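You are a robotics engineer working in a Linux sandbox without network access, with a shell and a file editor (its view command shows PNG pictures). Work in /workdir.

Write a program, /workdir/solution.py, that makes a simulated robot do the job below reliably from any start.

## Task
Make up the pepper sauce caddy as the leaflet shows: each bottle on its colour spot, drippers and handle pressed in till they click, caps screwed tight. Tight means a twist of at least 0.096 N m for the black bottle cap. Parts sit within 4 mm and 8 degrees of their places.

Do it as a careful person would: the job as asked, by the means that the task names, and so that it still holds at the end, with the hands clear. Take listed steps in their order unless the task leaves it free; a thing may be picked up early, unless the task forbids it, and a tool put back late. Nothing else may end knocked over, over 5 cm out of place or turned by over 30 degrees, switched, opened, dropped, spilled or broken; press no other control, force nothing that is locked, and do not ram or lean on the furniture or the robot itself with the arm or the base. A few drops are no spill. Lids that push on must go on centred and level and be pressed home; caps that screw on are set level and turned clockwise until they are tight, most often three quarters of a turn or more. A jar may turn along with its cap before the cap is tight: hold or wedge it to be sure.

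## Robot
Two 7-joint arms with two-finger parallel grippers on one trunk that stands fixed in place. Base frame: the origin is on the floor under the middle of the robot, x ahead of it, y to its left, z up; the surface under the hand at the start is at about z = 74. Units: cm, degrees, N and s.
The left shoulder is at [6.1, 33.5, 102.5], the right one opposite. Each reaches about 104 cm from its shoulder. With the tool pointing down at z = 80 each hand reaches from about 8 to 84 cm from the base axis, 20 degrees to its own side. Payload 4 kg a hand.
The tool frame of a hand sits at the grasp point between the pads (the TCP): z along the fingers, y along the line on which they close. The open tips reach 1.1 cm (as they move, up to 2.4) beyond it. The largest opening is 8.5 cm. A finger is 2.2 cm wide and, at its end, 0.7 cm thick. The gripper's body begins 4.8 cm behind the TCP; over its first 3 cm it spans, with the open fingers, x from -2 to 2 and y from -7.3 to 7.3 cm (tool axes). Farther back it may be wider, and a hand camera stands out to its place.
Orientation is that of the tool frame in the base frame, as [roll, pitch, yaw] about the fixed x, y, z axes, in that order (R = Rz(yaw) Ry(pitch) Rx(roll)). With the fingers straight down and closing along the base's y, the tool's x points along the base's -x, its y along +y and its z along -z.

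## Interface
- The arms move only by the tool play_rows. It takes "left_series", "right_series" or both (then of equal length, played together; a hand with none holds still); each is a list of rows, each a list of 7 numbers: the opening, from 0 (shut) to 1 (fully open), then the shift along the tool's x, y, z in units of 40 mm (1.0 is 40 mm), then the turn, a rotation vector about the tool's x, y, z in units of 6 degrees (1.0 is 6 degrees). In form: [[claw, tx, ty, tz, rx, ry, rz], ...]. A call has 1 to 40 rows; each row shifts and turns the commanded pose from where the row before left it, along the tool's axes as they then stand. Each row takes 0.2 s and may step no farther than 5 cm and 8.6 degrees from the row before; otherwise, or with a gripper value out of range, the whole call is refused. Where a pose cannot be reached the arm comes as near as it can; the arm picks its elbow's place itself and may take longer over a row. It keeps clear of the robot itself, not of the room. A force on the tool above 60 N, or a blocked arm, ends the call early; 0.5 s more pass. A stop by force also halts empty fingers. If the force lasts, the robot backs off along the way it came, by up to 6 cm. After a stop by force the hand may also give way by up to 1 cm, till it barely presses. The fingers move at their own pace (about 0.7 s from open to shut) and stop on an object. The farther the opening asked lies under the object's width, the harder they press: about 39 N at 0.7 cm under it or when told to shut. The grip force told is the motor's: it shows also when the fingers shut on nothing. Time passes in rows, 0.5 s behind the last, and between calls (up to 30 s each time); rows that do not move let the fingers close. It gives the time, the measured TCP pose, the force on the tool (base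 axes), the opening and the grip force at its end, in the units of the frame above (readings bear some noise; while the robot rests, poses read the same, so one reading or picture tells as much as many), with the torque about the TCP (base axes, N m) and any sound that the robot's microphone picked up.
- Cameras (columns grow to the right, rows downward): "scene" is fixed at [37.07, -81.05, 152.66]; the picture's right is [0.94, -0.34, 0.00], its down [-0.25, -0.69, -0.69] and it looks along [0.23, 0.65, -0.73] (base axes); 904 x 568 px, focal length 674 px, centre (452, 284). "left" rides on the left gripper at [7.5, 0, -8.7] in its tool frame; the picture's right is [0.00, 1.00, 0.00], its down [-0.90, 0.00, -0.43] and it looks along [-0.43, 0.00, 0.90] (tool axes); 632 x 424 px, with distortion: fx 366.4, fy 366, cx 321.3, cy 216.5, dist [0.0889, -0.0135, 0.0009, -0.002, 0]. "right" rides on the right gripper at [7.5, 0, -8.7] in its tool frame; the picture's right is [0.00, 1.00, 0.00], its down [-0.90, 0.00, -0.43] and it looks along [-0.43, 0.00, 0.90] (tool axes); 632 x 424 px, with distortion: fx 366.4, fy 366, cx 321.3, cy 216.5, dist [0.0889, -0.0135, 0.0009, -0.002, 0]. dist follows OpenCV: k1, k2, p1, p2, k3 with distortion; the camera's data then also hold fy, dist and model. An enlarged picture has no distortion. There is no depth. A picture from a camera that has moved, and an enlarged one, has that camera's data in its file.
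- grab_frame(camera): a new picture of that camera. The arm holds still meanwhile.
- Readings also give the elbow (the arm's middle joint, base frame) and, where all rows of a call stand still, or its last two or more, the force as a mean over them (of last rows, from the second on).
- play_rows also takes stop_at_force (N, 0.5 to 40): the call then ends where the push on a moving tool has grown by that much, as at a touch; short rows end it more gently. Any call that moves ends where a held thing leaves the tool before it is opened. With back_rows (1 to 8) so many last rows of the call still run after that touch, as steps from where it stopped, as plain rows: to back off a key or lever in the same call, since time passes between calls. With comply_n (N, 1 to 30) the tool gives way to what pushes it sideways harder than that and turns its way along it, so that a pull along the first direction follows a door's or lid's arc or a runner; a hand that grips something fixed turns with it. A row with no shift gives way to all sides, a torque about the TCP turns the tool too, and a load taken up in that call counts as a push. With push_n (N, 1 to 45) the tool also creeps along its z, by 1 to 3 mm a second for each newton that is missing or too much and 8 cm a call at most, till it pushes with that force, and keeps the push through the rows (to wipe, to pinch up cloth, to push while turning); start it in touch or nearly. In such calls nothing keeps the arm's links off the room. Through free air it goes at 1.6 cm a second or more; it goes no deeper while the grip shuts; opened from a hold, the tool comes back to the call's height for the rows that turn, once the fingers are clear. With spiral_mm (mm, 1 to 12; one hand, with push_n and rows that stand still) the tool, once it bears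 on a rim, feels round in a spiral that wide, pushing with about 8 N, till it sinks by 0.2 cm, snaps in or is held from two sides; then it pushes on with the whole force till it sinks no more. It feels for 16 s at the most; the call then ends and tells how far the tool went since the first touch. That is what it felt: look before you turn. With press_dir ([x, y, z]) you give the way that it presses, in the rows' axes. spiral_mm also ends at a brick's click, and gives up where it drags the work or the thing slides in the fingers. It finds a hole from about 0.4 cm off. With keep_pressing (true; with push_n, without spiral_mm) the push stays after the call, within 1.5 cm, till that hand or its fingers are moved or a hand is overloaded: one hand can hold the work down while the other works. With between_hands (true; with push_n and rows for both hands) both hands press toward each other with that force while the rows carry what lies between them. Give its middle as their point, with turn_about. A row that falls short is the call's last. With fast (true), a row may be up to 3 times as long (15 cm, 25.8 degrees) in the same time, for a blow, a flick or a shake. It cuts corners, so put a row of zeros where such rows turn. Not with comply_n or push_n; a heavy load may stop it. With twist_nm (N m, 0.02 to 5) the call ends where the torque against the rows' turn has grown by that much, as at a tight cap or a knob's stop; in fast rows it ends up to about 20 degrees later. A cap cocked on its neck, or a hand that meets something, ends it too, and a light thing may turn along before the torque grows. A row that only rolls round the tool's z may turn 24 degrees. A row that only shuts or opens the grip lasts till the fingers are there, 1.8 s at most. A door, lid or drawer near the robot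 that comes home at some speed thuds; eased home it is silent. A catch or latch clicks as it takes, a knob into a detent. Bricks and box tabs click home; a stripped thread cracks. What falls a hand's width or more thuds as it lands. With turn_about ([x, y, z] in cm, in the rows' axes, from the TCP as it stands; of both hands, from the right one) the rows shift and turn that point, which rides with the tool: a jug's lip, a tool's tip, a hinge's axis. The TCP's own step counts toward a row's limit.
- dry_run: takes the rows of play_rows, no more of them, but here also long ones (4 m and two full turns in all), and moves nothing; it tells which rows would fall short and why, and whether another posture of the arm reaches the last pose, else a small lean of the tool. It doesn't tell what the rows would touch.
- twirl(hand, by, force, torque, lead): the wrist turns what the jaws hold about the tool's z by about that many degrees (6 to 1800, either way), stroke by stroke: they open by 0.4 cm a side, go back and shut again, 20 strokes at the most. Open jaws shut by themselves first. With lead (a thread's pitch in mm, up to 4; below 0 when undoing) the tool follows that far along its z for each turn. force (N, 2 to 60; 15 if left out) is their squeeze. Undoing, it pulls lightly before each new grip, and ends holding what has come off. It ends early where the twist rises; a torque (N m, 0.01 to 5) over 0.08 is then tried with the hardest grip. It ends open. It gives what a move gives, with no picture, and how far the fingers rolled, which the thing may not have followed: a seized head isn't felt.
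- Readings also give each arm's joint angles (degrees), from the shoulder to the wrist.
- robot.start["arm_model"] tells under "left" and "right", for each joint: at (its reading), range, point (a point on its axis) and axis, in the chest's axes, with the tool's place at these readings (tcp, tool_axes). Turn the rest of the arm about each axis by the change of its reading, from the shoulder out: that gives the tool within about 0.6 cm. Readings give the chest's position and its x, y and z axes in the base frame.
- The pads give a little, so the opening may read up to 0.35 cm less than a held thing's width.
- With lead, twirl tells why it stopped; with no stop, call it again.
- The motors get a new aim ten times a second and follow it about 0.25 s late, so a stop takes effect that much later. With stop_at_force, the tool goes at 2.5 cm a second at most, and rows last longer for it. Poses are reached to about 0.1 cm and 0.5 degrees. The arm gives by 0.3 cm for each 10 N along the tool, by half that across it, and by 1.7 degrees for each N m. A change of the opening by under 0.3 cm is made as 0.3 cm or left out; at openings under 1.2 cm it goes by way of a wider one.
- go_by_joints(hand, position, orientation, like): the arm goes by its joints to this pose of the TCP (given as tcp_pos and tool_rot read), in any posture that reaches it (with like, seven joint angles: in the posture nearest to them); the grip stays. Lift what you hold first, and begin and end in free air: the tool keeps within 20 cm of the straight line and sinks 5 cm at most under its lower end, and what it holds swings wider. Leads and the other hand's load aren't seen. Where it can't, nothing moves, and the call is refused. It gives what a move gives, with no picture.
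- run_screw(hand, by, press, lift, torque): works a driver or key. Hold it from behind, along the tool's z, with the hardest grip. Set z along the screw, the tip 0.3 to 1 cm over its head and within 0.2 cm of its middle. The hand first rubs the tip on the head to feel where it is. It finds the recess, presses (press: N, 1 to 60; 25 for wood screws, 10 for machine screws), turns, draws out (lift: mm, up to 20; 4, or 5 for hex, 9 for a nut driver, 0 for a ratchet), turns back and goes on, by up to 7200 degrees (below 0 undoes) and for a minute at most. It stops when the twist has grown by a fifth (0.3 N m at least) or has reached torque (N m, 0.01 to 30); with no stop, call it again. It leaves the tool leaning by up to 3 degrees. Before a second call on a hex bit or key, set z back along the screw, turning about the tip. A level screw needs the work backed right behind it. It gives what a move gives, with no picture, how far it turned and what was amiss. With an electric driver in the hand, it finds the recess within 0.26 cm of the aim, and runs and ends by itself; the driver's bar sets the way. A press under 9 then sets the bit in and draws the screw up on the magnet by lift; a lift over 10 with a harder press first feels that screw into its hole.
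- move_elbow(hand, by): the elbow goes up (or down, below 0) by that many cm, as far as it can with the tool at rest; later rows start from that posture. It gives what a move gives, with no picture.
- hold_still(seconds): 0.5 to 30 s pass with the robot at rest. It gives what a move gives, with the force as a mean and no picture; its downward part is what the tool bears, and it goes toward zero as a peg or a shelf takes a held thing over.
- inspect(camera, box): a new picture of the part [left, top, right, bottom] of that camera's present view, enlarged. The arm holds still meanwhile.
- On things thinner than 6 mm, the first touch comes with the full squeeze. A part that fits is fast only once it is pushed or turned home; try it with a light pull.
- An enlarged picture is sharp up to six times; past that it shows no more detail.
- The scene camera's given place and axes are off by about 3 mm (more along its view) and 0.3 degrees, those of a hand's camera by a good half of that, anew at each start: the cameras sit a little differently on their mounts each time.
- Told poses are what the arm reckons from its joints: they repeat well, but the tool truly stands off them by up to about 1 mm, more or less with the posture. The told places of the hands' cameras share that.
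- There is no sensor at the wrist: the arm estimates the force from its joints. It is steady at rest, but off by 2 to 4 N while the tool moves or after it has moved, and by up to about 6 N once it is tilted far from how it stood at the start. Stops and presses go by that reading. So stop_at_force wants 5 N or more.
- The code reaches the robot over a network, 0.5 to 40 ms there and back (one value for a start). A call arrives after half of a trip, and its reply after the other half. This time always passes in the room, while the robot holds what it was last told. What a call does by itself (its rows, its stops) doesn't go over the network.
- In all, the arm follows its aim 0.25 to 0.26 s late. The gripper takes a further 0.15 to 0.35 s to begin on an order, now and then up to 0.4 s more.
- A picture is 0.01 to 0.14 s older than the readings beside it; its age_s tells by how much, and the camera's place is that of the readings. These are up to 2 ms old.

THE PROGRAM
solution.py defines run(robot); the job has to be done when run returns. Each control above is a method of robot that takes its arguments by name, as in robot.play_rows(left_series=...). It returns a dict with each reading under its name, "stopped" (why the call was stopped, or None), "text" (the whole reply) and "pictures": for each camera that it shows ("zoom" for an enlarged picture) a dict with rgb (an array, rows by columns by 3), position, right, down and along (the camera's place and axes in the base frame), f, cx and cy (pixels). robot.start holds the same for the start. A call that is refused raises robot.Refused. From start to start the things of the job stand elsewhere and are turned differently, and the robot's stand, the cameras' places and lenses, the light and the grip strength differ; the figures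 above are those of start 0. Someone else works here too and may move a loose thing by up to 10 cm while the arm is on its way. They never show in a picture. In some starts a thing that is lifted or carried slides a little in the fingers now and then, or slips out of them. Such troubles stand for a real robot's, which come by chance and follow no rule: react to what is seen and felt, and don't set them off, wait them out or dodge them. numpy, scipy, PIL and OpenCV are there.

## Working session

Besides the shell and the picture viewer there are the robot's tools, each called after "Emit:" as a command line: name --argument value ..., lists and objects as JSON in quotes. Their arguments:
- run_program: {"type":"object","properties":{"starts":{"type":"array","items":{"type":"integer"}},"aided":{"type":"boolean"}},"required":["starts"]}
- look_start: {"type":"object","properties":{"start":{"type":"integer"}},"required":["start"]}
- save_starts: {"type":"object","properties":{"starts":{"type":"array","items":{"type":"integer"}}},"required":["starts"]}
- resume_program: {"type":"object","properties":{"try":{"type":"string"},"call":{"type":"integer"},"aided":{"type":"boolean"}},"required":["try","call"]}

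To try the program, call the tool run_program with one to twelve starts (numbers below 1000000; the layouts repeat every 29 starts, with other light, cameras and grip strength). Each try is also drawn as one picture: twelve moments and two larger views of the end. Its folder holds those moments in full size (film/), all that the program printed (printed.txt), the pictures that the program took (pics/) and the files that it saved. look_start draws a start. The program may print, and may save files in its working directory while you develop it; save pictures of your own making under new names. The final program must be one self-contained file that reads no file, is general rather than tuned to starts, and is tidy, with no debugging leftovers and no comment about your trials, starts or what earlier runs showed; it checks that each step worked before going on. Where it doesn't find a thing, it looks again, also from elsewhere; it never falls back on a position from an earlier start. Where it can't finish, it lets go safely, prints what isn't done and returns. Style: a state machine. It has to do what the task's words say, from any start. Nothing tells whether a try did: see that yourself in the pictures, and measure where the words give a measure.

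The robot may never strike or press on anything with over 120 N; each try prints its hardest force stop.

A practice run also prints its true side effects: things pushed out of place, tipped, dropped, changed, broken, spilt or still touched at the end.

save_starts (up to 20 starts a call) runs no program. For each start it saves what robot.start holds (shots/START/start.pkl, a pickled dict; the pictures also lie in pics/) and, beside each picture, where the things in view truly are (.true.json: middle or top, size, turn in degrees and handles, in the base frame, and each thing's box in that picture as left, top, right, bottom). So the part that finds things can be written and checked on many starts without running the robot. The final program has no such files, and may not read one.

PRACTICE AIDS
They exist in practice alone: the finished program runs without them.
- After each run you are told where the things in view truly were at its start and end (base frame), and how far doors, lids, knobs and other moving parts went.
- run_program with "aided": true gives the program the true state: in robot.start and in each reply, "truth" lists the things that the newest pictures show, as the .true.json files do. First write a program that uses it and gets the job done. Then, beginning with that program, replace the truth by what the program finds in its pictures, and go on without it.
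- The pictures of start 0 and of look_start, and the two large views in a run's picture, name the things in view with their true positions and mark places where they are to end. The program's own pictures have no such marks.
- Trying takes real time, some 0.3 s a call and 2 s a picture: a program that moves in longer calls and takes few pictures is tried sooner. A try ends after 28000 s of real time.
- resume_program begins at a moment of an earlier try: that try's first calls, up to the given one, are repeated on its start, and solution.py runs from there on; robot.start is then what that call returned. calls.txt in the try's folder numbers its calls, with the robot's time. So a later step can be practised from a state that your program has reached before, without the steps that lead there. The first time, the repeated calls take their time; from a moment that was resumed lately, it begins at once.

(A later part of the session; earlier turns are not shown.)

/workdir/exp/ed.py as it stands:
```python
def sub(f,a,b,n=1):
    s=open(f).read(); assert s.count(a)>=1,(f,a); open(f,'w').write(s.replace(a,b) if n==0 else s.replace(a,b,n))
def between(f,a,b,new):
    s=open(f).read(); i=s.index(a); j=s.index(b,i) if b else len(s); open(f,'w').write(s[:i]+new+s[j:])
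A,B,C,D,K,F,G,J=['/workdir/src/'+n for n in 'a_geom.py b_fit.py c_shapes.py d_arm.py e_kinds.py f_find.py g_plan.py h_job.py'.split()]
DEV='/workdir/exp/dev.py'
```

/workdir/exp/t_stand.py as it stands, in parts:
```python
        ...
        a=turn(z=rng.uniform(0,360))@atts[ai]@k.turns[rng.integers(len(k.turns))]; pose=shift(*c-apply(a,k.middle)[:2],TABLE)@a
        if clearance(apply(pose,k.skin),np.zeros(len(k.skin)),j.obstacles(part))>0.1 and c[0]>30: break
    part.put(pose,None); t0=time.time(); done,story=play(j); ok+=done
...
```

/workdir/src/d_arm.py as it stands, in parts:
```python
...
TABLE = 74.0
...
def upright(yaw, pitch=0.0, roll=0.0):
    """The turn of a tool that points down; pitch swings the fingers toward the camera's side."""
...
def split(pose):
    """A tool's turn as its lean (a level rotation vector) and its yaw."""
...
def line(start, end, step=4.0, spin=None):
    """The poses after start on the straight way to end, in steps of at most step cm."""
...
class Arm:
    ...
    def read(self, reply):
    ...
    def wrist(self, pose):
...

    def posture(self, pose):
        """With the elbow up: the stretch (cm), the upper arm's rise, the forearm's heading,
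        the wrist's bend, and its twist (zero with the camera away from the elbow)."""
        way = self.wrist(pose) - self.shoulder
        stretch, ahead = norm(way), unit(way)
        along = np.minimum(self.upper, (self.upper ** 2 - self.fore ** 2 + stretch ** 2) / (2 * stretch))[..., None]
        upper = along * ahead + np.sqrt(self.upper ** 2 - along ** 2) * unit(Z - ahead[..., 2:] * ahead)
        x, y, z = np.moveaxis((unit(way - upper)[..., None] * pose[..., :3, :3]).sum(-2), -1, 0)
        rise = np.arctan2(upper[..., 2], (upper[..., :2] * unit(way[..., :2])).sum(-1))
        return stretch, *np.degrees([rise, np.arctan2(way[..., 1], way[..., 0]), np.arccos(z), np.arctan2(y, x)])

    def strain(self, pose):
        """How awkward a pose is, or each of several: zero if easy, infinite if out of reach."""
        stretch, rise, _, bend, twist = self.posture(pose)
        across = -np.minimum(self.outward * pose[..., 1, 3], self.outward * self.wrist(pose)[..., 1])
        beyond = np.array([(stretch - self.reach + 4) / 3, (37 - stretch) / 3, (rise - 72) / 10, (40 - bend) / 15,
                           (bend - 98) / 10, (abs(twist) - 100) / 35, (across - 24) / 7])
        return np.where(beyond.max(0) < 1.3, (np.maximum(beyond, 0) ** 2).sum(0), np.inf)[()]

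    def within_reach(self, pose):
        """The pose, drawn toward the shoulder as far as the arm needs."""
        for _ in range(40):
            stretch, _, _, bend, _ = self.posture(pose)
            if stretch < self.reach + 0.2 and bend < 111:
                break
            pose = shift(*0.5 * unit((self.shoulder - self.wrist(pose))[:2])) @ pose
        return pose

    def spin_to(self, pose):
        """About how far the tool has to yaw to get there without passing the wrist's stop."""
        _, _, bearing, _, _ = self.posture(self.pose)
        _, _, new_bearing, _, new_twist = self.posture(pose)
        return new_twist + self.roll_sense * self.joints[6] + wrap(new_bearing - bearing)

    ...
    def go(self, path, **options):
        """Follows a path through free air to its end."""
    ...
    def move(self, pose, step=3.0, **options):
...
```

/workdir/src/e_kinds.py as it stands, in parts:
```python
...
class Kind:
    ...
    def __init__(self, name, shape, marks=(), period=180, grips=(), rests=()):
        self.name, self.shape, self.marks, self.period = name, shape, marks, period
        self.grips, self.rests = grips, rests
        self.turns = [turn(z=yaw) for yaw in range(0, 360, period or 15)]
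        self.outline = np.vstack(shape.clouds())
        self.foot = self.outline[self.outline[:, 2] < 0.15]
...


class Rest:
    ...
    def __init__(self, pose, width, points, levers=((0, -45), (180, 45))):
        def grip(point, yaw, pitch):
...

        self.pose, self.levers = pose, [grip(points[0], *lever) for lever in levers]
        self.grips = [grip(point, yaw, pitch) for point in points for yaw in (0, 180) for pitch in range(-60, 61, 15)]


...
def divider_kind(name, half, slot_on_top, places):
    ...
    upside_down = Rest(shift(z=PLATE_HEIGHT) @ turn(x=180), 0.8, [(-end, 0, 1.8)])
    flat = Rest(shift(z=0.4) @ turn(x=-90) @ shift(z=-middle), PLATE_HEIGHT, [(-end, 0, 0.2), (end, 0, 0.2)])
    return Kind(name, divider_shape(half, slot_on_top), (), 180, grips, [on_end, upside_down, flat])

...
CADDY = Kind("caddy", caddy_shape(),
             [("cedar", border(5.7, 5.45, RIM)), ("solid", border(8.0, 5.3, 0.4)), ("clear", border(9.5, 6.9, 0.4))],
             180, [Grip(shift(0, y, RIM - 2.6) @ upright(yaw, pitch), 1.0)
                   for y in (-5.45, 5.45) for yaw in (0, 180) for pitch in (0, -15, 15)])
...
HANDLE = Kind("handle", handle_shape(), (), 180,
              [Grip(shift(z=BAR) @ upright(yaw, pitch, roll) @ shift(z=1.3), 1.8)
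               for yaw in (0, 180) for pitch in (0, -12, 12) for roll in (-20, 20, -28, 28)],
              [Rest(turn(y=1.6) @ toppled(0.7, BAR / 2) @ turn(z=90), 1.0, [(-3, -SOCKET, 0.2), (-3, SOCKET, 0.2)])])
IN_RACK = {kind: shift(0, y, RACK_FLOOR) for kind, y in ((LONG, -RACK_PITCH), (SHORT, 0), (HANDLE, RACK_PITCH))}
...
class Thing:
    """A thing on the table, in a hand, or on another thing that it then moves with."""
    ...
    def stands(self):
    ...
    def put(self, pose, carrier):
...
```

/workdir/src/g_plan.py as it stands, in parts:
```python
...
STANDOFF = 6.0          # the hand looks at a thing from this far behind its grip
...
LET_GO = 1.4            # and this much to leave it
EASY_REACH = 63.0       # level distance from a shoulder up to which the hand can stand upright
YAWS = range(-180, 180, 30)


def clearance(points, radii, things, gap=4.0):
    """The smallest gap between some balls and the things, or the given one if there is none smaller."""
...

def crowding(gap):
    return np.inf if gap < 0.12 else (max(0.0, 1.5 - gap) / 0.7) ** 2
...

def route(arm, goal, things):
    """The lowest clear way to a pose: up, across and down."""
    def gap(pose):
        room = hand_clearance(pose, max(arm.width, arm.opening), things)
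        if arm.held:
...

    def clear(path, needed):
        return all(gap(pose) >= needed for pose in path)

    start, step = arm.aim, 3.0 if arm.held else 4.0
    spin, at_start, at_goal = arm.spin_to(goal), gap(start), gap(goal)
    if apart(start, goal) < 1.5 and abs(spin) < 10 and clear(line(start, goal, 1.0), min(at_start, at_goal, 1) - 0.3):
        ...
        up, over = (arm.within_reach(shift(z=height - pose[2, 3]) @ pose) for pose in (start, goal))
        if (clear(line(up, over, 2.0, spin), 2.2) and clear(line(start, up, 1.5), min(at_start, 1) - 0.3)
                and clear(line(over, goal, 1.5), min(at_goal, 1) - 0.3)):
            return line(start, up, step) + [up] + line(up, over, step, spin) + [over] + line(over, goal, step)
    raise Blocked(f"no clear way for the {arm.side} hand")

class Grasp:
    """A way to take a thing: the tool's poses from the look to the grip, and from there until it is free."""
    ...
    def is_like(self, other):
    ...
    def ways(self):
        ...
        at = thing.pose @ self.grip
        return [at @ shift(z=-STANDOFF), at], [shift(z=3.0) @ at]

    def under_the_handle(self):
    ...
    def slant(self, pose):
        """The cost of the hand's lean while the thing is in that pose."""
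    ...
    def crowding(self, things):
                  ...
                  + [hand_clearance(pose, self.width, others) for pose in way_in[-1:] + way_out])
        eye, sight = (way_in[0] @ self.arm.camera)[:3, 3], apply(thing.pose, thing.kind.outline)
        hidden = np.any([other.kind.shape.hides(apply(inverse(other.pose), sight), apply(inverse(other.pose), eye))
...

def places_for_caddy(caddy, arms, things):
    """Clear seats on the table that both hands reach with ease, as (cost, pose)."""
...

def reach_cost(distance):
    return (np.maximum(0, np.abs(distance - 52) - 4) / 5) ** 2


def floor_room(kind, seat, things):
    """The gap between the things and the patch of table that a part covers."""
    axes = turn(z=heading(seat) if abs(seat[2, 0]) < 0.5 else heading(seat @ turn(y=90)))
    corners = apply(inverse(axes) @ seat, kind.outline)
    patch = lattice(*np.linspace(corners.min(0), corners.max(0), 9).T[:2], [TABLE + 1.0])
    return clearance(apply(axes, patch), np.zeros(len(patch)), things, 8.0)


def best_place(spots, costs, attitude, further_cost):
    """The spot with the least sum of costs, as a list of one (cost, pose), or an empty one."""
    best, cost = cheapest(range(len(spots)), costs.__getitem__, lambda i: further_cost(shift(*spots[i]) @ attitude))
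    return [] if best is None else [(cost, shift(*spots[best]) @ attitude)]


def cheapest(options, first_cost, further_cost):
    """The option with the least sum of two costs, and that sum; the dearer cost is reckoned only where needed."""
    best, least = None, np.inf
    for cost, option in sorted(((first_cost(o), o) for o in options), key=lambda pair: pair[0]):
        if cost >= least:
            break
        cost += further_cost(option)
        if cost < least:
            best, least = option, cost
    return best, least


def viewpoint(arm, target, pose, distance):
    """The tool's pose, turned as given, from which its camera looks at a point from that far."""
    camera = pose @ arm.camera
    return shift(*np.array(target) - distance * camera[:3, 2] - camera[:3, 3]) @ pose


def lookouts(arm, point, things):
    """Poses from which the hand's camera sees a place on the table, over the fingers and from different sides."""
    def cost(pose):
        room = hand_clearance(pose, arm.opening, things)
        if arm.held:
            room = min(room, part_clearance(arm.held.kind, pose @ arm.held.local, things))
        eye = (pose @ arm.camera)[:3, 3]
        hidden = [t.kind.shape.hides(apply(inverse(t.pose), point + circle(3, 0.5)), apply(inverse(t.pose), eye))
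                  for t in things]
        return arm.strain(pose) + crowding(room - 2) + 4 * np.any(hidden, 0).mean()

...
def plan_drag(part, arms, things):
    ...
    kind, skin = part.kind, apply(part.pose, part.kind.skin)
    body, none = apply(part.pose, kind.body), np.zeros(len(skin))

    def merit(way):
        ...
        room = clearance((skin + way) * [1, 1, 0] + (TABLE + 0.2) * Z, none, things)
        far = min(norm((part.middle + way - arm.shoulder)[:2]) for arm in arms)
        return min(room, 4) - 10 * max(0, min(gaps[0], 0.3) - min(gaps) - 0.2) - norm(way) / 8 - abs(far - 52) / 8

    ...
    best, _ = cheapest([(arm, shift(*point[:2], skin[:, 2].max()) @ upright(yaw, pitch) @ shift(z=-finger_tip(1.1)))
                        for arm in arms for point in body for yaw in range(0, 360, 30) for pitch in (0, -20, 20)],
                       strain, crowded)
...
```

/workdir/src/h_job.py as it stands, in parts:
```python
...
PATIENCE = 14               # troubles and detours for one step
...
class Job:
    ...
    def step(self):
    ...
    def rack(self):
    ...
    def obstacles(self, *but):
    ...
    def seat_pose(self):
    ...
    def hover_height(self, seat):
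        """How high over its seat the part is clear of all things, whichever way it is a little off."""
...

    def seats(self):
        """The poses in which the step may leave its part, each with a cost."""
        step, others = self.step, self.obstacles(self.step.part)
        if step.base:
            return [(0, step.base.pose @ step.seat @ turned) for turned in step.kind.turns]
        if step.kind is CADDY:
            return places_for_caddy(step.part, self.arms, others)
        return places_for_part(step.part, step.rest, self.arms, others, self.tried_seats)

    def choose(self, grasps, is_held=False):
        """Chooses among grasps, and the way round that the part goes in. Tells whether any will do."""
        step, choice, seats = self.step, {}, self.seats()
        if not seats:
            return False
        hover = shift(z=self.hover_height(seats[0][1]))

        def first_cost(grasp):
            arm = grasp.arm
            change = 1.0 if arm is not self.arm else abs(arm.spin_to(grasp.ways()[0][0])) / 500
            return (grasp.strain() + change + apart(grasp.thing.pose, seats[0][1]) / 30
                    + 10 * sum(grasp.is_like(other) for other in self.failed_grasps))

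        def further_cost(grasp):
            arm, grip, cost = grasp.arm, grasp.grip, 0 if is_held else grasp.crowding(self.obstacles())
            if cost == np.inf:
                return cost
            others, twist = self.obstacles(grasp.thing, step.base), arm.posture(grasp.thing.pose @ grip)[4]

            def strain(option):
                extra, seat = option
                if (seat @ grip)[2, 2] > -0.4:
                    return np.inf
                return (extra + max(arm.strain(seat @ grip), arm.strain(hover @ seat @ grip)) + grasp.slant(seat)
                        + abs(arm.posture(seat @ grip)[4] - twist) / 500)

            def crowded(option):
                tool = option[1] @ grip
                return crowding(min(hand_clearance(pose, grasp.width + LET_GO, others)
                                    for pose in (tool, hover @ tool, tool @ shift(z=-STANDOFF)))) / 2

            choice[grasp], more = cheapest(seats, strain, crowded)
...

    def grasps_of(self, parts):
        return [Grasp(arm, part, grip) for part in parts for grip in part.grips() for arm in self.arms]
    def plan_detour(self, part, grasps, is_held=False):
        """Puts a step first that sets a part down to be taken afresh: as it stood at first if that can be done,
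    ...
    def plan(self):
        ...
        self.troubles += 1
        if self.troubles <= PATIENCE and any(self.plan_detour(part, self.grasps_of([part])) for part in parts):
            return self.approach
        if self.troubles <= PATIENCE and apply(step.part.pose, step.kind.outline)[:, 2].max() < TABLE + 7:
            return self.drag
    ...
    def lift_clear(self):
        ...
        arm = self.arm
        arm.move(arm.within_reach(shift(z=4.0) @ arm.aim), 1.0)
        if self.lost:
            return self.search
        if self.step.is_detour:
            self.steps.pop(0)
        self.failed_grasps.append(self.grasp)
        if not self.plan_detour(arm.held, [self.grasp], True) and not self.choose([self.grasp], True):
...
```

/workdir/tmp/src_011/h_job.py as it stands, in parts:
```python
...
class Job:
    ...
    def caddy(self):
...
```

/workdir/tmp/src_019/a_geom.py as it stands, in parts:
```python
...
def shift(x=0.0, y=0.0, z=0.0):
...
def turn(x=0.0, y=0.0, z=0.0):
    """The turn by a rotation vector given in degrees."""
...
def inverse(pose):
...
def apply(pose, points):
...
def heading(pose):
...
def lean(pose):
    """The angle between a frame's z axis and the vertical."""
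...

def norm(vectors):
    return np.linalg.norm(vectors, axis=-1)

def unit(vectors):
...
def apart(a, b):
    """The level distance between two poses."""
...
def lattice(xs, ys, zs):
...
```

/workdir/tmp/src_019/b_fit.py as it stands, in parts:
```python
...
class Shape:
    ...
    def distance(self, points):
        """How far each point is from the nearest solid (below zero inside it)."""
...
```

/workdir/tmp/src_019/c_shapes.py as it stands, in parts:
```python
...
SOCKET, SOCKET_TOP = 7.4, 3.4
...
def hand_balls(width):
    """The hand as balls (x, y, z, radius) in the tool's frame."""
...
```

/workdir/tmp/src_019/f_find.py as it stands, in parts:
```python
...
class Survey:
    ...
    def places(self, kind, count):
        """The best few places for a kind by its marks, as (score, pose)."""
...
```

```bash
cd /workdir && cat > /tmp/e.py <<'EOF'
exec(open('/workdir/exp/ed.py').read())
sub(A,"    return np.linalg.norm(vectors, axis=-1)","    return np.sqrt(np.einsum(\"...i,...i\", vectors, vectors))")
between(G,'def clearance(','def crowding(gap)','''def gaps(points, things, most):
    """How far each point is from the nearest thing, or most if that is less."""
    found = np.full(points.shape[:-1], most, float)
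    for thing in things:
        pose, kind = thing.pose, thing.kind
        local = (points - pose[:3, 3]) @ pose[:3, :3]
        near = (norm(local[..., :2]) < kind.radius + found) & (local[..., 2] < kind.height + found)
        if near.any():
            found[near] = np.minimum(found[near], kind.shape.distance(local[near]))
    return found


def hand_clearance(pose, width, things):
    balls = hand_balls(round(width, 1))
    points, radii = apply(pose, balls[:, :3]), balls[:, 3]
    return (np.minimum(gaps(points, things, radii + 4), points[:, 2] - TABLE) - radii).min()


def part_clearance(kind, pose, things):
    return gaps(apply(pose, kind.skin), things, 4).min()


def clearance(arm, pose, things):
    """The smallest gap round a hand and its load in a pose."""
    room = hand_clearance(pose, max(arm.width, arm.opening), things)
    if not arm.held:
        return room
    kind, load = arm.held.kind, pose @ arm.held.local
    return min(room, part_clearance(kind, load, things), apply(load, kind.outline)[:, 2].min() - TABLE)


''')
between(G,'''    def gap(pose):
        room = hand''','''    start, step = arm.aim''','''    def clear(path, needed):
        return all(clearance(arm, pose, things) >= needed for pose in path)

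''')
sub(G,"arm.spin_to(goal), gap(start), gap(goal)","arm.spin_to(goal), clearance(arm, start, things), clearance(arm, goal, things)")
sub(G,'''        return [at @ shift(z=-STANDOFF), at], [shift(z=3.0) @ at]
''','''        way_out = [shift(z=3.0) @ at] if thing.stands() else [shift(z=1.5) @ at, shift(z=1.5) @ at @ shift(z=-4.0)]
        return [at @ shift(z=-STANDOFF), at], way_out
''')
sub(G,'''        eye, sight = (way_in''','''        rising = np.outer(np.arange(0, 14, 1.5), Z)[:, None] + apply(way_out[-1] @ inverse(self.grip), thing.kind.skin)
        if crowding(gap) == np.inf or not thing.stands() and gaps(rising, others, 1).min() < 0.9:
            return np.inf
        eye, sight = (way_in''')
sub(G,'''        room = hand_clearance(pose, arm.opening, things)
        if arm.held:
            room = min(room, part_clearance(arm.held.kind, pose @ arm.held.local, things))
        eye''','''        eye''')
sub(G,"crowding(room - 2)","crowding(clearance(arm, pose, things) - 2)")
between(G,'def places_for_caddy(','def cheapest(','''def reach_cost(distance):
    return (np.maximum(0, np.abs(distance - 52) - 4) / 5) ** 2


def floor_room(kind, spots, yaw, attitude, things):
    """For each spot, the gap between the things and the patch of table that a part would cover there."""
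    corners = apply(attitude, kind.outline)
    patch = apply(turn(z=yaw), lattice(*np.linspace(corners.min(0), corners.max(0), 7).T[:2], [1.0]))
    return gaps(spots[:, None] + patch, things, 8).min(1)


def places_for_caddy(caddy, arms, things):
    """Clear seats on the table that both hands reach with ease, as (cost, pose)."""
    spots, seats = lattice(range(36, 68, 2), range(-16, 17, 2), [TABLE]), []
    far = norm(spots[:, None, :2] - [arm.shoulder[:2] for arm in arms]).max(1)
    for yaw in YAWS:
        room = floor_room(CADDY, spots, yaw, np.eye(4), things)
        costs = reach_cost(far) + norm(spots - caddy.pose[:3, 3]) / 20 + (np.maximum(0, 3 - room) / 1.2) ** 2
        costs[(far > EASY_REACH - 1) | (room < 1.2)] = np.inf
        seats.append((costs.min(), shift(*spots[costs.argmin()]) @ turn(z=yaw)))
    return [seat for seat in seats if seat[0] < np.inf]


def places_for_part(part, rest, arms, things, tried):
    """Clear seats on the table for a part to stand, or to lie as rest says, as (cost, pose).

    Lying, it should be easy to turn further up; and it should not be as it was before."""
    kind, spots, seats = part.kind, lattice(range(36, 76, 3), range(-45, 46, 3), [TABLE]), []
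    far = norm(spots[:, None, :2] - [arm.shoulder[:2] for arm in arms]).min(1)
    attitude, levers = (rest.pose, list(itertools.product(arms, rest.levers))) if rest else (np.eye(4), [])
    for yaw in YAWS:
        poses = np.array([shift(*spot) for spot in spots]) @ turn(z=yaw) @ attitude
        strains = np.array([arm.strain(poses @ lever.pose) for arm, lever in levers] or [reach_cost(far)])
        room = floor_room(kind, spots, yaw, attitude, things)
        costs = (strains.min(0) + reach_cost(far) / 4 + norm(spots - part.pose[:3, 3]) / 20
                 + np.where(room < 2, np.inf, (np.maximum(0, 8 - room) / 2.5) ** 2))
        for pose in tried:
            costs += 8 * (norm(spots - pose[:3, 3]) < 10) * (np.trace(poses[0, :3, :3].T @ pose[:3, :3]) > 2.9)

        def onward(i):
            return min([strain - strains[:, i].min() + Grasp(arm, Thing(kind, poses[i]), lever).crowding(things)
                        for (arm, lever), strain in zip(levers, strains[:, i]) if strain < np.inf], default=0)

        best, cost = cheapest(np.argsort(costs)[:60:2], costs.__getitem__, onward)
        if best is not None:
            seats += [(cost, poses[best] @ turned) for turned in kind.turns[:None if rest else 1]]
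    return seats


''')
between(G,'''    body, none = apply(part.pose, kind.body)''','''        far = min(norm((part.middle''','''    body = apply(part.pose, kind.body)

    def merit(way):
        passing = gaps(np.linspace(0, way, 9)[:, None] + skin + 0.2 * Z, things, 4).min(1)
        room = gaps((skin + way) * [1, 1, 0] + (TABLE + 0.2) * Z, things, 4).min()
''')
sub(G,"return min(room, 4) - 10 * max(0, min(gaps[0], 0.3) - min(gaps) - 0.2)","return room - 10 * max(0, min(passing[0], 0.3) - passing.min() - 0.2)")
sub(J,'''        if self.troubles <= PATIENCE and any(self.plan_detour(part, self.grasps_of([part])) for part in parts):
            return self.approach
''','''        for part in parts if self.troubles <= PATIENCE else ():
            grasps = [grasp for grasp in self.grasps_of([part])
                      if grasp.strain() < np.inf and grasp.crowding(self.obstacles()) < np.inf]
            if grasps and self.plan_detour(part, grasps):
                return self.approach
''')
sub(J,'''        arm.move(arm.within_reach(shift(z=4.0) @ arm.aim), 1.0)
        if self.lost:
            return self.search
        if self.step.is_detour:
            self.steps.pop(0)
''','''        ways = [line(arm.aim, arm.within_reach(pose), 1.0) for pose in (shift(z=4) @ arm.aim, arm.aim @ shift(z=-4))]
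        arm.go(max(ways, key=lambda way: round(min(1, *(clearance(arm, pose, self.obstacles()) for pose in way)))))
        if self.lost:
            return self.search
        if self.step.is_detour:
            self.tried_seats.append(self.seat_pose())
            self.steps.pop(0)
''')
sub('/workdir/exp/t_stand.py',"clearance(apply(pose,k.skin),np.zeros(len(k.skin)),j.obstacles(part))","part_clearance(k,pose,j.obstacles(part))")
EOF
python3 /tmp/e.py; python3 exp/fake.py 0 3 2>&1 | tail -3;  (timeout 400 python3 exp/t_stand.py divider 24 0 -v > tmp/o1.txt 2>&1 &) ; timeout 200 python3 exp/t_stand.py cap 14 0 ; timeout 200 python3 exp/t_stand.py dripper 14 0; sleep 100; cat tmp/o1.txt
```

```text
0 cad:l0/0.0/0.0->[ 42. -10.] lon:l0/0.6/0.4 sho:l0/0.1/2.2 bro:l12/0.3/0.0 gre:l0/0.0/0.0 yel:l0/0.0/0.0 red:l0/0.0/0.0 dri:r0/0.0/0.6 dri:r0/0.0/0.6 dri:r10/0.2/0.7 dri:r10/0.3/0.7 cap:r0/0.0/0.0 cap:r0/0.2/0.0 cap:r0/0.0/0.0 cap:r0/0.3/0.0 han:l20/1.3/0.0 rows 477s cpu 6
3 cad:l0/0.0/0.0->[54.  2.] lon:l0/0.0/0.4 sho:l0/0.7/2.2 bro:l12/0.4/0.0 gre:l12/0.3/0.0 yel:l0/0.0/0.0 red:l0/0.0/0.0 dri:l0/0.0/0.6 dri:l10/0.5/0.7 dri:r0/0.0/0.6 dri:r0/0.5/0.6 cap:r0/0.0/0.0 cap:r0/0.2/0.0 cap:r0/0.0/0.0 cap:r0/0.4/0.0 han:l23/1.3/0.0 rows 473s cpu 7
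5 12 0 [ 44. -34.] BAD r0>0L(5s) r0>0L(5s) r0>0L(5s) r0>0L(5s) r0>0L(5s) r0>0L(5s) r0>0L(5s) r0>0L(5s) r0>0L(5s) r0>0L(5s) r0>0L(5s) r0>0L(5s) r0>0L(5s) r0>0L(5s) [no clear 
8 3 0 [ 56. -56.] BAD r0>0L(4s) r0>0L(4s) r0>0L(4s) r0>0L(4s) r0>0L(4s) r0>0L(4s) r0>0L(4s) r0>0L(4s) r0>0L(4s) r0>0L(5s) r0>0L(4s) r0>0L(4s) r0>0L(4s) r0>0L(4s) [no clear 
4 2 1 [ 52. -13.] OK  drag l17>45L(5s) r45>45U(1s) r0>0=(0s)
7 12 1 [51. 11.] OK  l17>45L(4s) l0>0L(4s) l0>0L(4s) r45>45U(1s) r0>0=(1s)
12 2 0 [ 34. -28.] BAD r15>15L(5s) r15>15L(5s) r15>15L(5s) r15>15L(5s) r15>15L(5s) r15>15L(5s) r15>15L(5s) r15>15L(5s) r15>15L(5s) r15>15L(5s) r15>15L(4s) r15>15L(5s) r15>15
dripper 13 of 14 10s each
0 7 2 [55. 16.] OK  l0>0L(5s) l45>45L(2s) r45>45U(1s) r0>0=(0s)
1 14 2 [47. 18.] OK  l0>0L(5s) r45>45L(2s) r45>45U(1s) r0>0=(0s)
2 1 3 [58.  9.] OK  l30>60L(2s) l45>45U(1s) l0>0=(0s)
3 12 0 [53.  9.] OK  l45>45L(2s) r45>45U(1s) r10>10=(0s)
4 11 1 [53. 19.] OK  r45>45L(2s) l0>0L(2s) l45>45U(1s) l0>0=(0s)
5 3 2 [51. 13.] OK  r45>45L(1s) r45>45U(1s) r0>0=(0s)
6 8 3 [48. 14.] OK  r30>30L(2s) r45>45L(2s) l45>45U(1s) l10>10=(0s)
7 11 3 [60.  6.] OK  l0>0L(2s) r45>45L(2s) l45>45U(1s) l0>0=(0s)
8 6 1 [62. 37.] OK  l30>60L(1s) l45>45U(1s) !path s34-57 b6-80 t177 !path s35-67 b7-98 t166 l0>0=(0s)
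9 0 1 [53.  4.] OK  r45>45L(1s) r45>45U(1s) !path s35-60 b2-75 t179 r0>0=(0s)
10 10 3 [63. 23.] OK  l45>45L(2s) l45>45U(1s) !path s71-73 b101-112 t134 l0>0=(0s)
11 0 3 [53.  4.] OK  r45>45L(2s) r30>60U(1s) r0>0=(0s)
12 2 1 [54. 23.] OK  r45>45L(2s) l45>45U(1s) l0>0=(0s)
13 7 2 [70. 29.] OK  l0>0L(4s) l45>45L(1s) l0>0L(1s) l45>45U(1s) l0>0=(0s)
14 13 0 [65. 20.] OK  l30>60L(1s) l45>45U(1s) !path s30-62 b15-77 t177 l0>0=(0s)
15 5 2 [62. 17.] OK  r45>45L(1s) r45>45U(1s) r0>0=(0s)
16 12 0 [59.  0.] BAD l0>0L(5s) r45>45L(1s) !path s37-61 b1-68 t177 r0>0L(1s) r0>0L(1s) r0>0L(1s) r0>0L(1s) r0>0L(1s) r0>0L(1s) r0>0L(1s) r0>0L(1s) r0>0L(1s) r0>0L(1s) r0>0
17 13 1 [60. 20.] OK  l45>45L(1s) r45>45U(1s) r0>0=(0s)
18 10 1 [66. 20.] OK  l45>45L(1s) l45>45U(1s) !path s35-41 b2-48 t63 !path s71-73 b102-115 t133 l0>0=(0s)
19 13 1 [60. 17.] OK  l0>0L(5s) r45>45L(1s) l60>30U(1s) l0>0=(0s)
20 3 2 [52. 16.] OK  l0>0L(6s) l45>45L(1s) l45>45U(1s) l0>0=(0s)
21 10 0 [68. 22.] OK  l0>0L(5s) r45>45L(2s) r45>45U(1s) l0>0=(0s)
22 4 0 [65. 10.] OK  l45>45L(1s) r45>45U(1s) l0>0=(0s)
23 7 0 [42. 30.] OK  r45>45L(1s) l45>45U(1s) l0>0=(0s)
divider 23 of 24 5s each
```

```bash
cd /workdir && cat > /tmp/e.py <<'EOF'
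exec(open('/workdir/exp/ed.py').read())
between(D,'    def posture(self, pose):','    def within_reach','''    def posture(self, pose):
        """With the elbow up: the stretch (cm), the upper arm's rise, the forearm's heading, the wrist's bend,
        its twist (zero with the camera away from the elbow) and the forearm's roll (zero with the hand bent down)."""
        way = self.wrist(pose) - self.shoulder
        stretch, ahead, side = norm(way), unit(way), unit(np.cross(Z, way))
        along = np.minimum(self.upper, (self.upper ** 2 - self.fore ** 2 + stretch ** 2) / (2 * stretch))[..., None]
        upper = along * ahead + np.sqrt(self.upper ** 2 - along ** 2) * np.cross(ahead, side)
        fore, (x, y, z) = unit(way - upper), np.moveaxis(pose[..., :3, :3], -1, 0)
        return stretch, *np.degrees([np.arctan2(upper[..., 2], dot(upper, np.cross(side, Z))),
                                     np.arctan2(way[..., 1], way[..., 0]), np.arccos(dot(fore, z)),
                                     np.arctan2(dot(fore, y), dot(fore, x)),
                                     np.arctan2(dot(z, side), dot(z, np.cross(side, fore)))])

    def strain(self, pose):
        """How awkward a pose is, or each of several: zero if easy, infinite if out of reach."""
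        stretch, rise, _, bend, twist, roll = self.posture(pose)
        across = -np.minimum(self.outward * pose[..., 1, 3], self.outward * self.wrist(pose)[..., 1])
        beyond = np.array([(stretch - self.reach + 4) / 3, (37 - stretch) / 3, (rise - 72) / 10, (40 - bend) / 15,
                           (bend - 98) / 10, (abs(twist) - 100) / 35, (abs(roll) - 70) / 25, (across - 24) / 7])
        return np.where(beyond.max(0) < 1.3, (np.maximum(beyond, 0) ** 2).sum(0), np.inf)[()]

''')
sub(D,"stretch, _, _, bend, _ = self.posture(pose)","stretch, _, _, bend, _, _ = self.posture(pose)")
sub(D,'''        _, _, bearing, _, _ = self.posture(self.pose)
        _, _, new_bearing, _, new_twist = self.posture(pose)''','''        bearing = self.posture(self.pose)[2]
        _, _, new_bearing, _, new_twist, _ = self.posture(pose)''')
sub(A,'''def norm(vectors):
    return np.sqrt(np.einsum("...i,...i", vectors, vectors))''','''def dot(a, b):
    return np.einsum("...i,...i", a, b)


def norm(vectors):
    return np.sqrt(dot(vectors, vectors))''')
EOF
python3 /tmp/e.py; cat >> exp/t_stand.py <<'EOF'
EOF
sed -i "s/    part.put(pose,None); t0=time.time(); done/    if 'ONLY' in os.environ and i!=int(os.environ['ONLY']): continue\n    part.put(pose,None); t0=time.time(); done/" exp/t_stand.py
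cat > /tmp/t.py <<'EOF'
import sys,os
sys.argv=['','cap','6','0']; os.environ['ONLY']='5'; os.environ['W']='60'
exec(open('/workdir/exp/t_stand.py').read())
print(part.pose[:3,3],part.pose[:3,2]); a=j.arms[0]; print(a.posture(shift(50,-30,80)@upright(180)),a.posture(shift(50,-30,80)@upright(180,0,30)))
up=places_for_part(part,None,j.arms,j.obstacles(part),[]); print([(round(float(c),1),*s[:2,3].round().tolist(),round(heading(s))) for c,s in up][:5])
for g in j.grasps_of([part]):
    if not any((s@g.grip)[2,2]<-.4 for c,s in up) or g.strain()==np.inf: continue
    at=part.pose@g.grip
    print(g.arm.side,f"lean {lean(at):.0f} post",np.round(g.arm.posture(at)),f"strain {g.strain():.1f} crowd {g.crowding(j.obstacles()):.1f} seat",np.array([g.arm.strain(s@g.grip) for c,s in up]), round(hand_clearance(up[0][1]@g.grip,g.width+LET_GO,j.obstacles(part)),2))
EOF
python3 /tmp/t.py | sed 's/np.float64//g' | cut -c1-200
```

```text
5 12 0 [ 44. -34.] BAD r0>0L(5s) r0>0L(5s) r0>0L(5s) r0>0L(5s) r0>0L(5s) r0>0L(5s) 
cap 0 of 6 12s each
[ 48.  -28.1  75.5] [-0. -1.  0.]
((45.02184745028763), (52.99414409498598), (4.580445966570257), (36.93558644396297), (-4.580445966570264), (9.324844070531142e-16)) ((48.194238073441184), (45.19541130763244), (23.326065572298383), (5
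[(1.4, 51.0, -27.0, -180), (1.3, 51.0, -45.0, -150), (1.6, 51.0, -45.0, -120), (1.4, 51.0, -27.0, -90), (1.3, 51.0, -45.0, -60)]
right lean 60 post [ 50.  26. -31.  72. -19.  51.] strain 29.8 crowd inf seat [1.63  inf  inf  inf 1.41 0.97 1.08  inf  inf  inf 0.97 1.37] 1.61
right lean 45 post [ 47.  36. -25.  58. -25.  49.] strain 16.7 crowd 2.5 seat [inf inf inf inf inf inf inf inf inf inf inf inf] 1.37
right lean 30 post [ 44.  44. -17.  45. -37.  43.] strain 7.4 crowd 2.4 seat [inf inf inf inf inf inf inf inf inf inf inf inf] 0.85
right lean 30 post [ 44.  44. -17.  45. 143.  43.] strain 8.9 crowd 2.4 seat [ 0. inf inf inf  0.  0.  0. inf inf inf  0.  0.] -3.09
```

```bash
cd /workdir && cat > /tmp/e.py <<'EOF'
exec(open('/workdir/exp/ed.py').read())
between(G,'def hand_clearance(','def crowding(gap)','''def hand_gaps(pose, width, things):
    """How far the hand is from the things, and how far over the table."""
    balls = hand_balls(round(width, 1))
    points, radii = apply(pose, balls[:, :3]), balls[:, 3]
    return (gaps(points, things, radii + 4) - radii).min(), (points[:, 2] - radii).min() - TABLE


def hand_clearance(pose, width, things):
    """The gap round a hand that may come as near to the table as it likes, short of touching it."""
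    gap, height = hand_gaps(pose, width, things)
    return gap if height > 0.12 else 0.0


def part_clearance(kind, pose, things):
    return gaps(apply(pose, kind.skin), things, 4).min()


def clearance(arm, pose, things):
    """The smallest gap round a hand and its load in a pose."""
    room = min(hand_gaps(pose, max(arm.width, arm.opening), things))
    if not arm.held:
        return room
    kind, load = arm.held.kind, pose @ arm.held.local
    return min(room, part_clearance(kind, load, things), apply(load, kind.outline)[:, 2].min() - TABLE)


''')
between(G,'def floor_room(','def cheapest(','''def places(kind, attitude, spots, things):
    """A part's poses on each spot of the table, turned every way, and the room that it has there."""
    corners = apply(attitude, kind.outline)
    patch = lattice(*np.linspace(corners.min(0), corners.max(0), 7).T[:2], [1.0])
    frames = np.array([[shift(*spot)] for spot in spots]) @ [turn(z=yaw) for yaw in range(0, 360, 30)]
    frames = frames.reshape(-1, 4, 4)
    points = frames[:, None, :3, 3] + patch @ frames[:, :3, :3].transpose(0, 2, 1)
    return frames @ attitude, gaps(points, things, 8).min(1)


def places_for_caddy(caddy, arms, things):
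    """Seats on the table, and costs that are low where it is clear and both hands reach with ease."""
    seats, room = places(CADDY, np.eye(4), lattice(range(36, 68, 2), range(-16, 17, 2), [TABLE]), things)
    far = norm(seats[:, None, :2, 3] - [arm.shoulder[:2] for arm in arms]).max(1)
    costs = reach_cost(far) + norm(seats[:, :3, 3] - caddy.pose[:3, 3]) / 20 + (np.maximum(0, 3 - room) / 1.2) ** 2
    return seats, np.where((far < EASY_REACH - 1) & (room > 1.2), costs, np.inf)


def places_for_part(part, rest, arms, things, tried):
    """Seats on the table for a part to stand, or to lie as rest says, and their costs.

    It should be easy to take from there, and it should not be left as it was before."""
    spots = lattice(range(36, 76, 3), range(-45, 46, 3), [TABLE])
    seats, room = places(part.kind, rest.pose if rest else np.eye(4), spots, things)
    far = norm(seats[:, None, :2, 3] - [arm.shoulder[:2] for arm in arms]).min(1)
    costs = reach_cost(far)
    if rest:
        costs = costs / 4 + np.min([arm.strain(seats @ lever.pose) for arm in arms for lever in rest.levers], 0)
    costs += norm(seats[:, :3, 3] - part.pose[:3, 3]) / 20 + (np.maximum(0, 8 - room) / 2.5) ** 2
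    for pose in tried:
        costs += 8 * (norm(seats[:, :3, 3] - pose[:3, 3]) < 10) * (seats[:, :3, 2] @ pose[:3, 2] > 0.95)
    return seats, np.where(room > 2, costs, np.inf)


''')
sub(G,"YAWS = range(-180, 180, 30)\n","")
between(J,'    def seats(self):','    def grasps_of(','''    def seats(self):
        """The poses in which the step may leave its part, and their costs."""
        step, others = self.step, self.obstacles(self.step.part)
        if step.base:
            return step.base.pose @ step.seat @ step.kind.turns, np.zeros(len(step.kind.turns))
        if step.kind is CADDY:
            return places_for_caddy(step.part, self.arms, others)
        return places_for_part(step.part, step.rest, self.arms, others, self.tried_seats)

    def choose(self, grasps, is_held=False):
        """Chooses among grasps, and how the part is to be left. Tells whether any will do."""
        step, choice, (seats, costs) = self.step, {}, self.seats()
        hover = shift(z=self.hover_height(seats[0]))

        @functools.cache
        def onward_cost(i):
            levers = [Grasp(arm, Thing(step.kind, seats[i]), lever) for arm in self.arms for lever in step.rest.levers]
            return cheapest(levers, lambda grasp: grasp.strain() - min(map(Grasp.strain, levers)),
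                            lambda grasp: grasp.crowding(self.obstacles(step.part)))[1]

        def first_cost(grasp):
            arm = grasp.arm
            change = 1.0 if arm is not self.arm else abs(arm.spin_to(grasp.ways()[0][0])) / 500
            return (grasp.strain() + change + apart(grasp.thing.pose, seats[costs.argmin()]) / 30
                    + 10 * sum(grasp.is_like(other) for other in self.failed_grasps))

        def further_cost(grasp):
            arm, cost = grasp.arm, 0 if is_held else grasp.crowding(self.obstacles())
            turned = min(step.kind.turns if step.rest else [np.eye(4)], key=lambda t: (seats[0] @ t @ grasp.grip)[2, 2])
            tools, others = seats @ (turned @ grasp.grip), self.obstacles(grasp.thing, step.base)
            if cost == np.inf or tools[0, 2, 2] > -0.4:
                return np.inf
            strains = (costs + np.maximum(arm.strain(tools), arm.strain(hover @ tools))
                       + abs(arm.posture(tools)[4] - arm.posture(grasp.thing.pose @ grasp.grip)[4]) / 500)

            def crowded(i):
                poses = tools[i], hover @ tools[i], tools[i] @ shift(z=-STANDOFF)
                here = crowding(min(hand_clearance(pose, grasp.width + LET_GO, others) for pose in poses)) / 2
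                return here + onward_cost(i) if step.rest and here < np.inf else here

            best, more = cheapest(np.argsort(strains)[np.unique(np.geomspace(1, len(seats), 48).round()).astype(int) - 1],
                                  strains.__getitem__, crowded)
            choice[grasp] = seats[best or 0] @ turned
            return cost + more + grasp.slant(choice[grasp])

        grasp, _ = cheapest(grasps, (lambda _: 0) if is_held else first_cost, further_cost)
        if grasp:
            self.grasp, step.part = grasp, grasp.thing
            self.seat = inverse(step.base.pose) @ choice[grasp] if step.base else choice[grasp]
        return grasp is not None

''')
sub(K,"self.turns = [turn(z=yaw) for yaw in range(0, 360, period or 15)]","self.turns = np.array([turn(z=yaw) for yaw in range(0, 360, period or 15)])")
EOF
python3 /tmp/e.py; python3 exp/fake.py 0 3 2>&1 | tail -3;  (timeout 400 python3 exp/t_stand.py divider 30 0 > tmp/o1.txt 2>&1; timeout 400 python3 exp/t_stand.py handle 20 0 >> tmp/o1.txt 2>&1 ) & export W=110; timeout 200 python3 exp/t_stand.py cap 20 0 ; timeout 200 python3 exp/t_stand.py dripper 20 0; timeout 200 python3 exp/t_stand.py bottle 30 1;  wait; cat tmp/o1.txt | cut -c1-140
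```

```text
0 cad:l0/0.0/0.0->[ 42. -10.] lon:l0/0.6/0.4 sho:l0/0.1/2.2 bro:l12/0.3/0.0 gre:l0/0.0/0.0 yel:l0/0.0/0.0 red:l0/0.0/0.0 dri:r0/0.0/0.0 dri:r0/0.0/0.1 dri:r10/0.2/0.0 dri:r10/0.3/0.0 cap:r0/0.0/0.0 cap:r0/0.2/0.0 cap:r0/0.0/0.0 cap:r0/0.3/0.0 han:l20/1.3/0.0 rows 477s cpu 6
3 cad:l0/0.0/0.0->[54.  2.] lon:l0/0.0/0.4 sho:l0/0.7/2.2 bro:l12/0.4/0.0 gre:l12/0.3/0.0 yel:l0/0.0/0.0 red:l0/0.0/0.0 dri:l0/0.0/0.1 dri:l10/0.5/0.0 dri:r0/0.0/0.0 dri:r10/0.2/0.0 cap:r0/0.0/0.0 cap:r0/0.2/0.0 cap:r0/0.0/0.0 cap:r0/0.4/0.0 han:l23/1.3/0.0 rows 474s cpu 7
cap 20 of 20 4s each
4 2 1 [ 52. -13.] OK  drag l17>45L(2s) r45>45U(1s) r0>0=(0s)
5 12 0 [ 55. -16.] OK  drag r0>0L(2s) r45>45U(1s) r0>0=(0s)
18 1 1 [ 75. -29.] OK  drag r32>30L(1s) r45>45U(1s) r0>0=(0s)
dripper 20 of 20 3s each
4 1 1 [80. 18.] BAD [the yellow bottle lies] [the yellow bottle lies] [the yellow bottle lies] [the yellow bottle lies] [the yello
25 10 0 [87. 39.] OK  drag l15>15L(1s) l45>45U(1s) l0>0=(0s)
bottle 29 of 30 2s each
/workdir/src/h_job.py:250: RuntimeWarning: invalid value encountered in scalar subtract
  return cheapest(levers, lambda grasp: grasp.strain() - min(map(Grasp.strain, levers)),
0 7 2 [55. 16.] OK  l0>0L(3s) l45>45L(1s) l45>45U(1s) !path s29-65 b2-77 t177 l0>0=(0s)
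1 14 2 [47. 18.] OK  l0>0L(2s) l45>45L(1s) l45>45U(1s) l10>10=(0s)
5 3 2 [51. 13.] OK  r30>60L(1s) r45>45U(1s) !path s43-52 b2-63 t138 r0>0=(0s)
6 8 3 [48. 14.] OK  r30>30L(2s) r45>45L(3s) r45>45U(1s) r10>10=(0s)
7 11 3 [60.  6.] OK  l0>0L(3s) l45>45L(2s) r45>45U(1s) r0>0=(0s)
13 7 2 [70. 29.] OK  l0>0L(2s) l45>45L(1s) l45>45U(1s) !path s29-65 b2-77 t177 l0>0=(0s)
16 12 0 [59.  0.] OK  l0>0L(2s) l45>45L(2s) l45>45U(1s) l0>0=(0s)
17 13 1 [60. 20.] BAD l30>60L(1s) [no clear way for the l] l30>60L(1s) [no clear way for the l] l30>60L(1s) [no clear way for the l] l30>60L
21 10 0 [68. 22.] OK  l0>0L(2s) l45>45L(2s) l45>45U(1s) !path s38-46 b4-51 t157 l0>0=(0s)
divider 29 of 30 4s each
/workdir/src/h_job.py:250: RuntimeWarning: invalid value encountered in scalar subtract
  return cheapest(levers, lambda grasp: grasp.strain() - min(map(Grasp.strain, levers)),
0 7 0 [78. 28.] OK  l15>15L(1s) l0>0L(1s) l0>0L(1s) r30>58R(0s) l20>20=(0s)
1 8 0 [52. 31.] OK  l0>0L(1s) l0>0L(1s) l0>0L(1s) l0>0L(1s) l0>0L(1s) l0>0L(1s) r45>43R(1s) l20>20=(0s)
2 14 0 [42. 27.] OK  l0>0L(1s) l0>0L(1s) l0>0L(1s) r30>58R(0s) l20>20=(0s)
3 4 0 [69. 13.] BAD l0>0L(1s) l0>0L(1s) l0>0L(1s) l0>0L(1s) l0>0L(1s) l0>0L(1s) l0>0L(1s) l0>0L(1s) l0>0L(1s) l0>0L(1s) l0>0L(1s) l0>0L(1s) 
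4 6 0 [54. 10.] OK  l0>0L(1s) l45>43R(0s) !path s38-52 b7-63 t97 l20>20=(0s)
5 6 0 [60.  5.] OK  l0>0L(1s) l45>43R(0s) !path s38-52 b7-63 t97 l20>20=(0s)
12 3 0 [59. 26.] OK  drag l30>30L(1s) l45>43R(0s) l23>23=(0s)
15 3 0 [68.  3.] OK  drag l15>15L(1s) r45>43R(0s) l23>23=(0s)
16 4 0 [73. 17.] BAD l0>0L(1s) l0>0L(1s) l0>0L(1s) l0>0L(1s) l0>0L(1s) l0>0L(1s) l0>0L(1s) l0>0L(1s) l0>0L(1s) l0>0L(1s) l0>0L(1s) l0>0L(1s)
17 10 0 [60. 12.] OK  l15>15L(1s) l0>0L(1s) l0>0L(1s) l0>0L(1s) l0>0L(1s) l0>0L(1s) l0>0L(1s) r30>58R(0s) l20>20=(0s)
18 12 0 [55. -1.] BAD drag drag drag drag drag drag drag drag drag drag drag drag drag drag [no clear grip on the h]
19 10 0 [60. 19.] OK  l15>15L(1s) l0>0L(1s) l0>0L(1s) l0>0L(1s) l0>0L(1s) l0>0L(1s) l0>0L(1s) l0>0L(1s) l0>0L(1s) l0>0L(1s) l0>0L(1s) r30>58
handle 17 of 20 5s each/workdir/src/h_job.py:250: RuntimeWarning: invalid value encountered in scalar subtract
  return cheapest(levers, lambda grasp: grasp.strain() - min(map(Grasp.strain, levers)),
/workdir/src/h_job.py:250: RuntimeWarning: invalid value encountered in scalar subtract
  return cheapest(levers, lambda grasp: grasp.strain() - min(map(Grasp.strain, levers)),
```

```bash
cd /workdir && cat > /tmp/e.py <<'EOF'
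exec(open('/workdir/exp/ed.py').read())
sub(G,'''        if (clear(line(up, over, 2.0, spin), 2.2) and clear(line(start, up, 1.5), min(at_start, 1) - 0.3)
                and clear(line(over, goal, 1.5), min(at_goal, 1) - 0.3)):
            return line(start, up, step) + [up] + line(up, over, step, spin) + [over] + line(over, goal, step)
''','''        if (clear(across(arm, up, over, 2.0, spin), 2.2) and clear(line(start, up, 1.5), min(at_start, 1) - 0.3)
                and clear(line(over, goal, 1.5), min(at_goal, 1) - 0.3)):
            return line(start, up, step) + [up] + across(arm, up, over, step, spin) + [over] + line(over, goal, step)
''')
sub(G,'''def route(arm, goal, things):''','''def across(arm, start, end, step, spin):
    """The straight way; where the wrist would come straight on it, the hand stands upright half way."""
    way = np.array(line(start, end, 1.0, spin))
    if arm.posture(way)[3].min() > 20:
        return line(start, end, step, spin)
    middle = shift(*way[len(way) // 2, :3, 3]) @ upright(split(way[len(way) // 2])[1])
    return line(start, middle, step, spin / 2) + line(middle, end, step, spin / 2)


def route(arm, goal, things):''')
sub(G,"def places_for_part(part, rest, arms, things, tried):","def places_for_part(part, rest, levers, arms, things, tried):")
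sub(G,"np.min([arm.strain(seats @ lever.pose) for arm in arms for lever in rest.levers], 0)","np.min([arm.strain(seats @ lever.pose) for arm, lever in levers], 0, initial=np.inf)")
sub(G,"It should be easy to take from there, and","It should be easy to take from there, if lying by one of the levers, and")
sub(J,"places_for_part(step.part, step.rest, self.arms,","places_for_part(step.part, step.rest, self.levers(), self.arms,")
sub(J,'''    def seats(self):''','''    def levers(self):
        """The hands and grips that can turn the part further up from how the step lays it."""
        step, homes = self.step, self.rack.pose @ IN_RACK[HANDLE] @ HANDLE.turns
        return [(arm, lever) for arm in self.arms for lever in (step.rest.levers if step.rest else ())
                if step.kind is not HANDLE or arm.strain(homes @ lever.pose).min() < 2]

    def seats(self):''')
between(J,"            levers = [Grasp(arm, Thing","        def first_cost",'''            grasps = [Grasp(arm, Thing(step.kind, seats[i]), lever) for arm, lever in self.levers()]
            return cheapest(grasps, lambda grasp: grasp.arm.strain(seats[i] @ grasp.grip) / 2,
                            lambda grasp: grasp.crowding(self.obstacles(step.part)))[1]

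''')
sub(K,"[(-3, -SOCKET, 0.2), (-3, SOCKET, 0.2)])])","[(-3, -SOCKET, 0.2), (-3, SOCKET, 0.2)],\n                    list(itertools.product((0, 180), (-45, -30, 30, 45))))])")
EOF
python3 /tmp/e.py; grep -n "self.pose, self.levers" -B8 -A3 src/e_kinds.py | head -5; python3 - <<'EOF'
exec(open('/workdir/exp/ed.py').read())
sub(K,"[(-3, -SOCKET, 0.2), (-3, SOCKET, 0.2)],\n                    list(itertools.product((0, 180), (-45, -30, 30, 45))))])","[(-3, -SOCKET, 0.2), (-3, SOCKET, 0.2)],\n                    [(0, -45), (0, -30), (180, 45), (180, 30)])])")
sub(K,"self.pose, self.levers = pose, [grip(points[0], *lever) for lever in levers]","self.pose, self.levers = pose, [grip(point, *lever) for point in points for lever in levers]")
sub(K,"[(-end, 0, 0.2), (end, 0, 0.2)])","[(-end, 0, 0.2)])")
sub(G,"for yaw in range(0, 360, 30) for pitch in (0, -20, 20)],","for yaw in range(0, 360, 30) for pitch in (0, -20, 20, 35)],")
EOF
grep -n "flat = " src/e_kinds.py; export W=110;  (timeout 400 python3 exp/t_stand.py divider 30 0 > tmp/o1.txt 2>&1 ) &  timeout 400 python3 exp/t_stand.py handle 20 0;  timeout 200 python3 exp/t_stand.py bottle 30 1;  wait; cat tmp/o1.txt | cut -c1-140
```

```text
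36-
37-    The fingers close along y on width, with their tips at one of the points; levers are the grips that turn it."""
38-
39-    def __init__(self, pose, width, points, levers=((0, -45), (180, 45))):
40-        def grip(point, yaw, pitch):
79:    flat = Rest(shift(z=0.4) @ turn(x=-90) @ shift(z=-middle), PLATE_HEIGHT, [(-end, 0, 0.2)])
3 4 0 [69. 13.] BAD drag drag drag drag drag drag drag drag drag drag drag drag drag drag [no clear grip on the h]
12 3 0 [59. 26.] OK  drag l30>30L(1s) l45>43R(0s) l23>23=(0s)
15 3 0 [68.  3.] OK  drag l15>15L(1s) r45>43R(0s) l23>23=(0s)
16 4 0 [73. 17.] BAD drag drag drag drag drag drag drag drag drag drag drag drag drag drag [no clear grip on the h]
18 12 0 [55. -1.] BAD drag drag drag drag drag drag drag drag drag drag drag drag drag drag [no clear grip on the h]
handle 17 of 20 5s each
4 1 1 [80. 18.] OK  drag drag drag l15>15L(1s) l45>45U(0s) l0>0=(0s)
25 10 0 [87. 39.] OK  drag l15>15L(1s) l45>45U(1s) l0>0=(0s)
bottle 30 of 30 2s each
0 7 2 [55. 16.] OK  l15>15L(2s) l45>45L(1s) r60>30U(1s) r0>0=(0s)
1 14 2 [47. 18.] OK  l0>0L(2s) l45>45L(1s) l45>45U(1s) l10>10=(0s)
6 8 3 [48. 14.] OK  r30>30L(2s) r45>45L(3s) r45>45U(1s) r10>10=(0s)
7 11 3 [60.  6.] OK  l0>0L(3s) l45>45L(2s) r45>45U(1s) r0>0=(0s)
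13 7 2 [70. 29.] OK  drag l0>0L(2s) l45>45L(1s) l45>45U(1s) l0>0=(0s)
15 5 2 [62. 17.] OK  l15>15L(2s) l45>45L(1s) l45>45U(1s) l0>0=(0s)
16 12 0 [59.  0.] OK  drag r0>0L(2s) l45>45L(1s) r45>45U(1s) r10>10=(0s)
17 13 1 [60. 20.] OK  l15>15L(2s) r45>45L(1s) r45>45U(1s) r0>0=(0s)
18 10 1 [66. 20.] OK  drag l30>60L(1s) r45>45U(1s) l0>0=(0s)
19 13 1 [60. 17.] OK  l0>0L(2s) r45>45L(1s) r45>45U(1s) r0>0=(0s)
21 10 0 [68. 22.] OK  l0>0L(2s) l45>45L(1s) l45>45U(1s) l0>0=(0s)
divider 30 of 30 3s each
```

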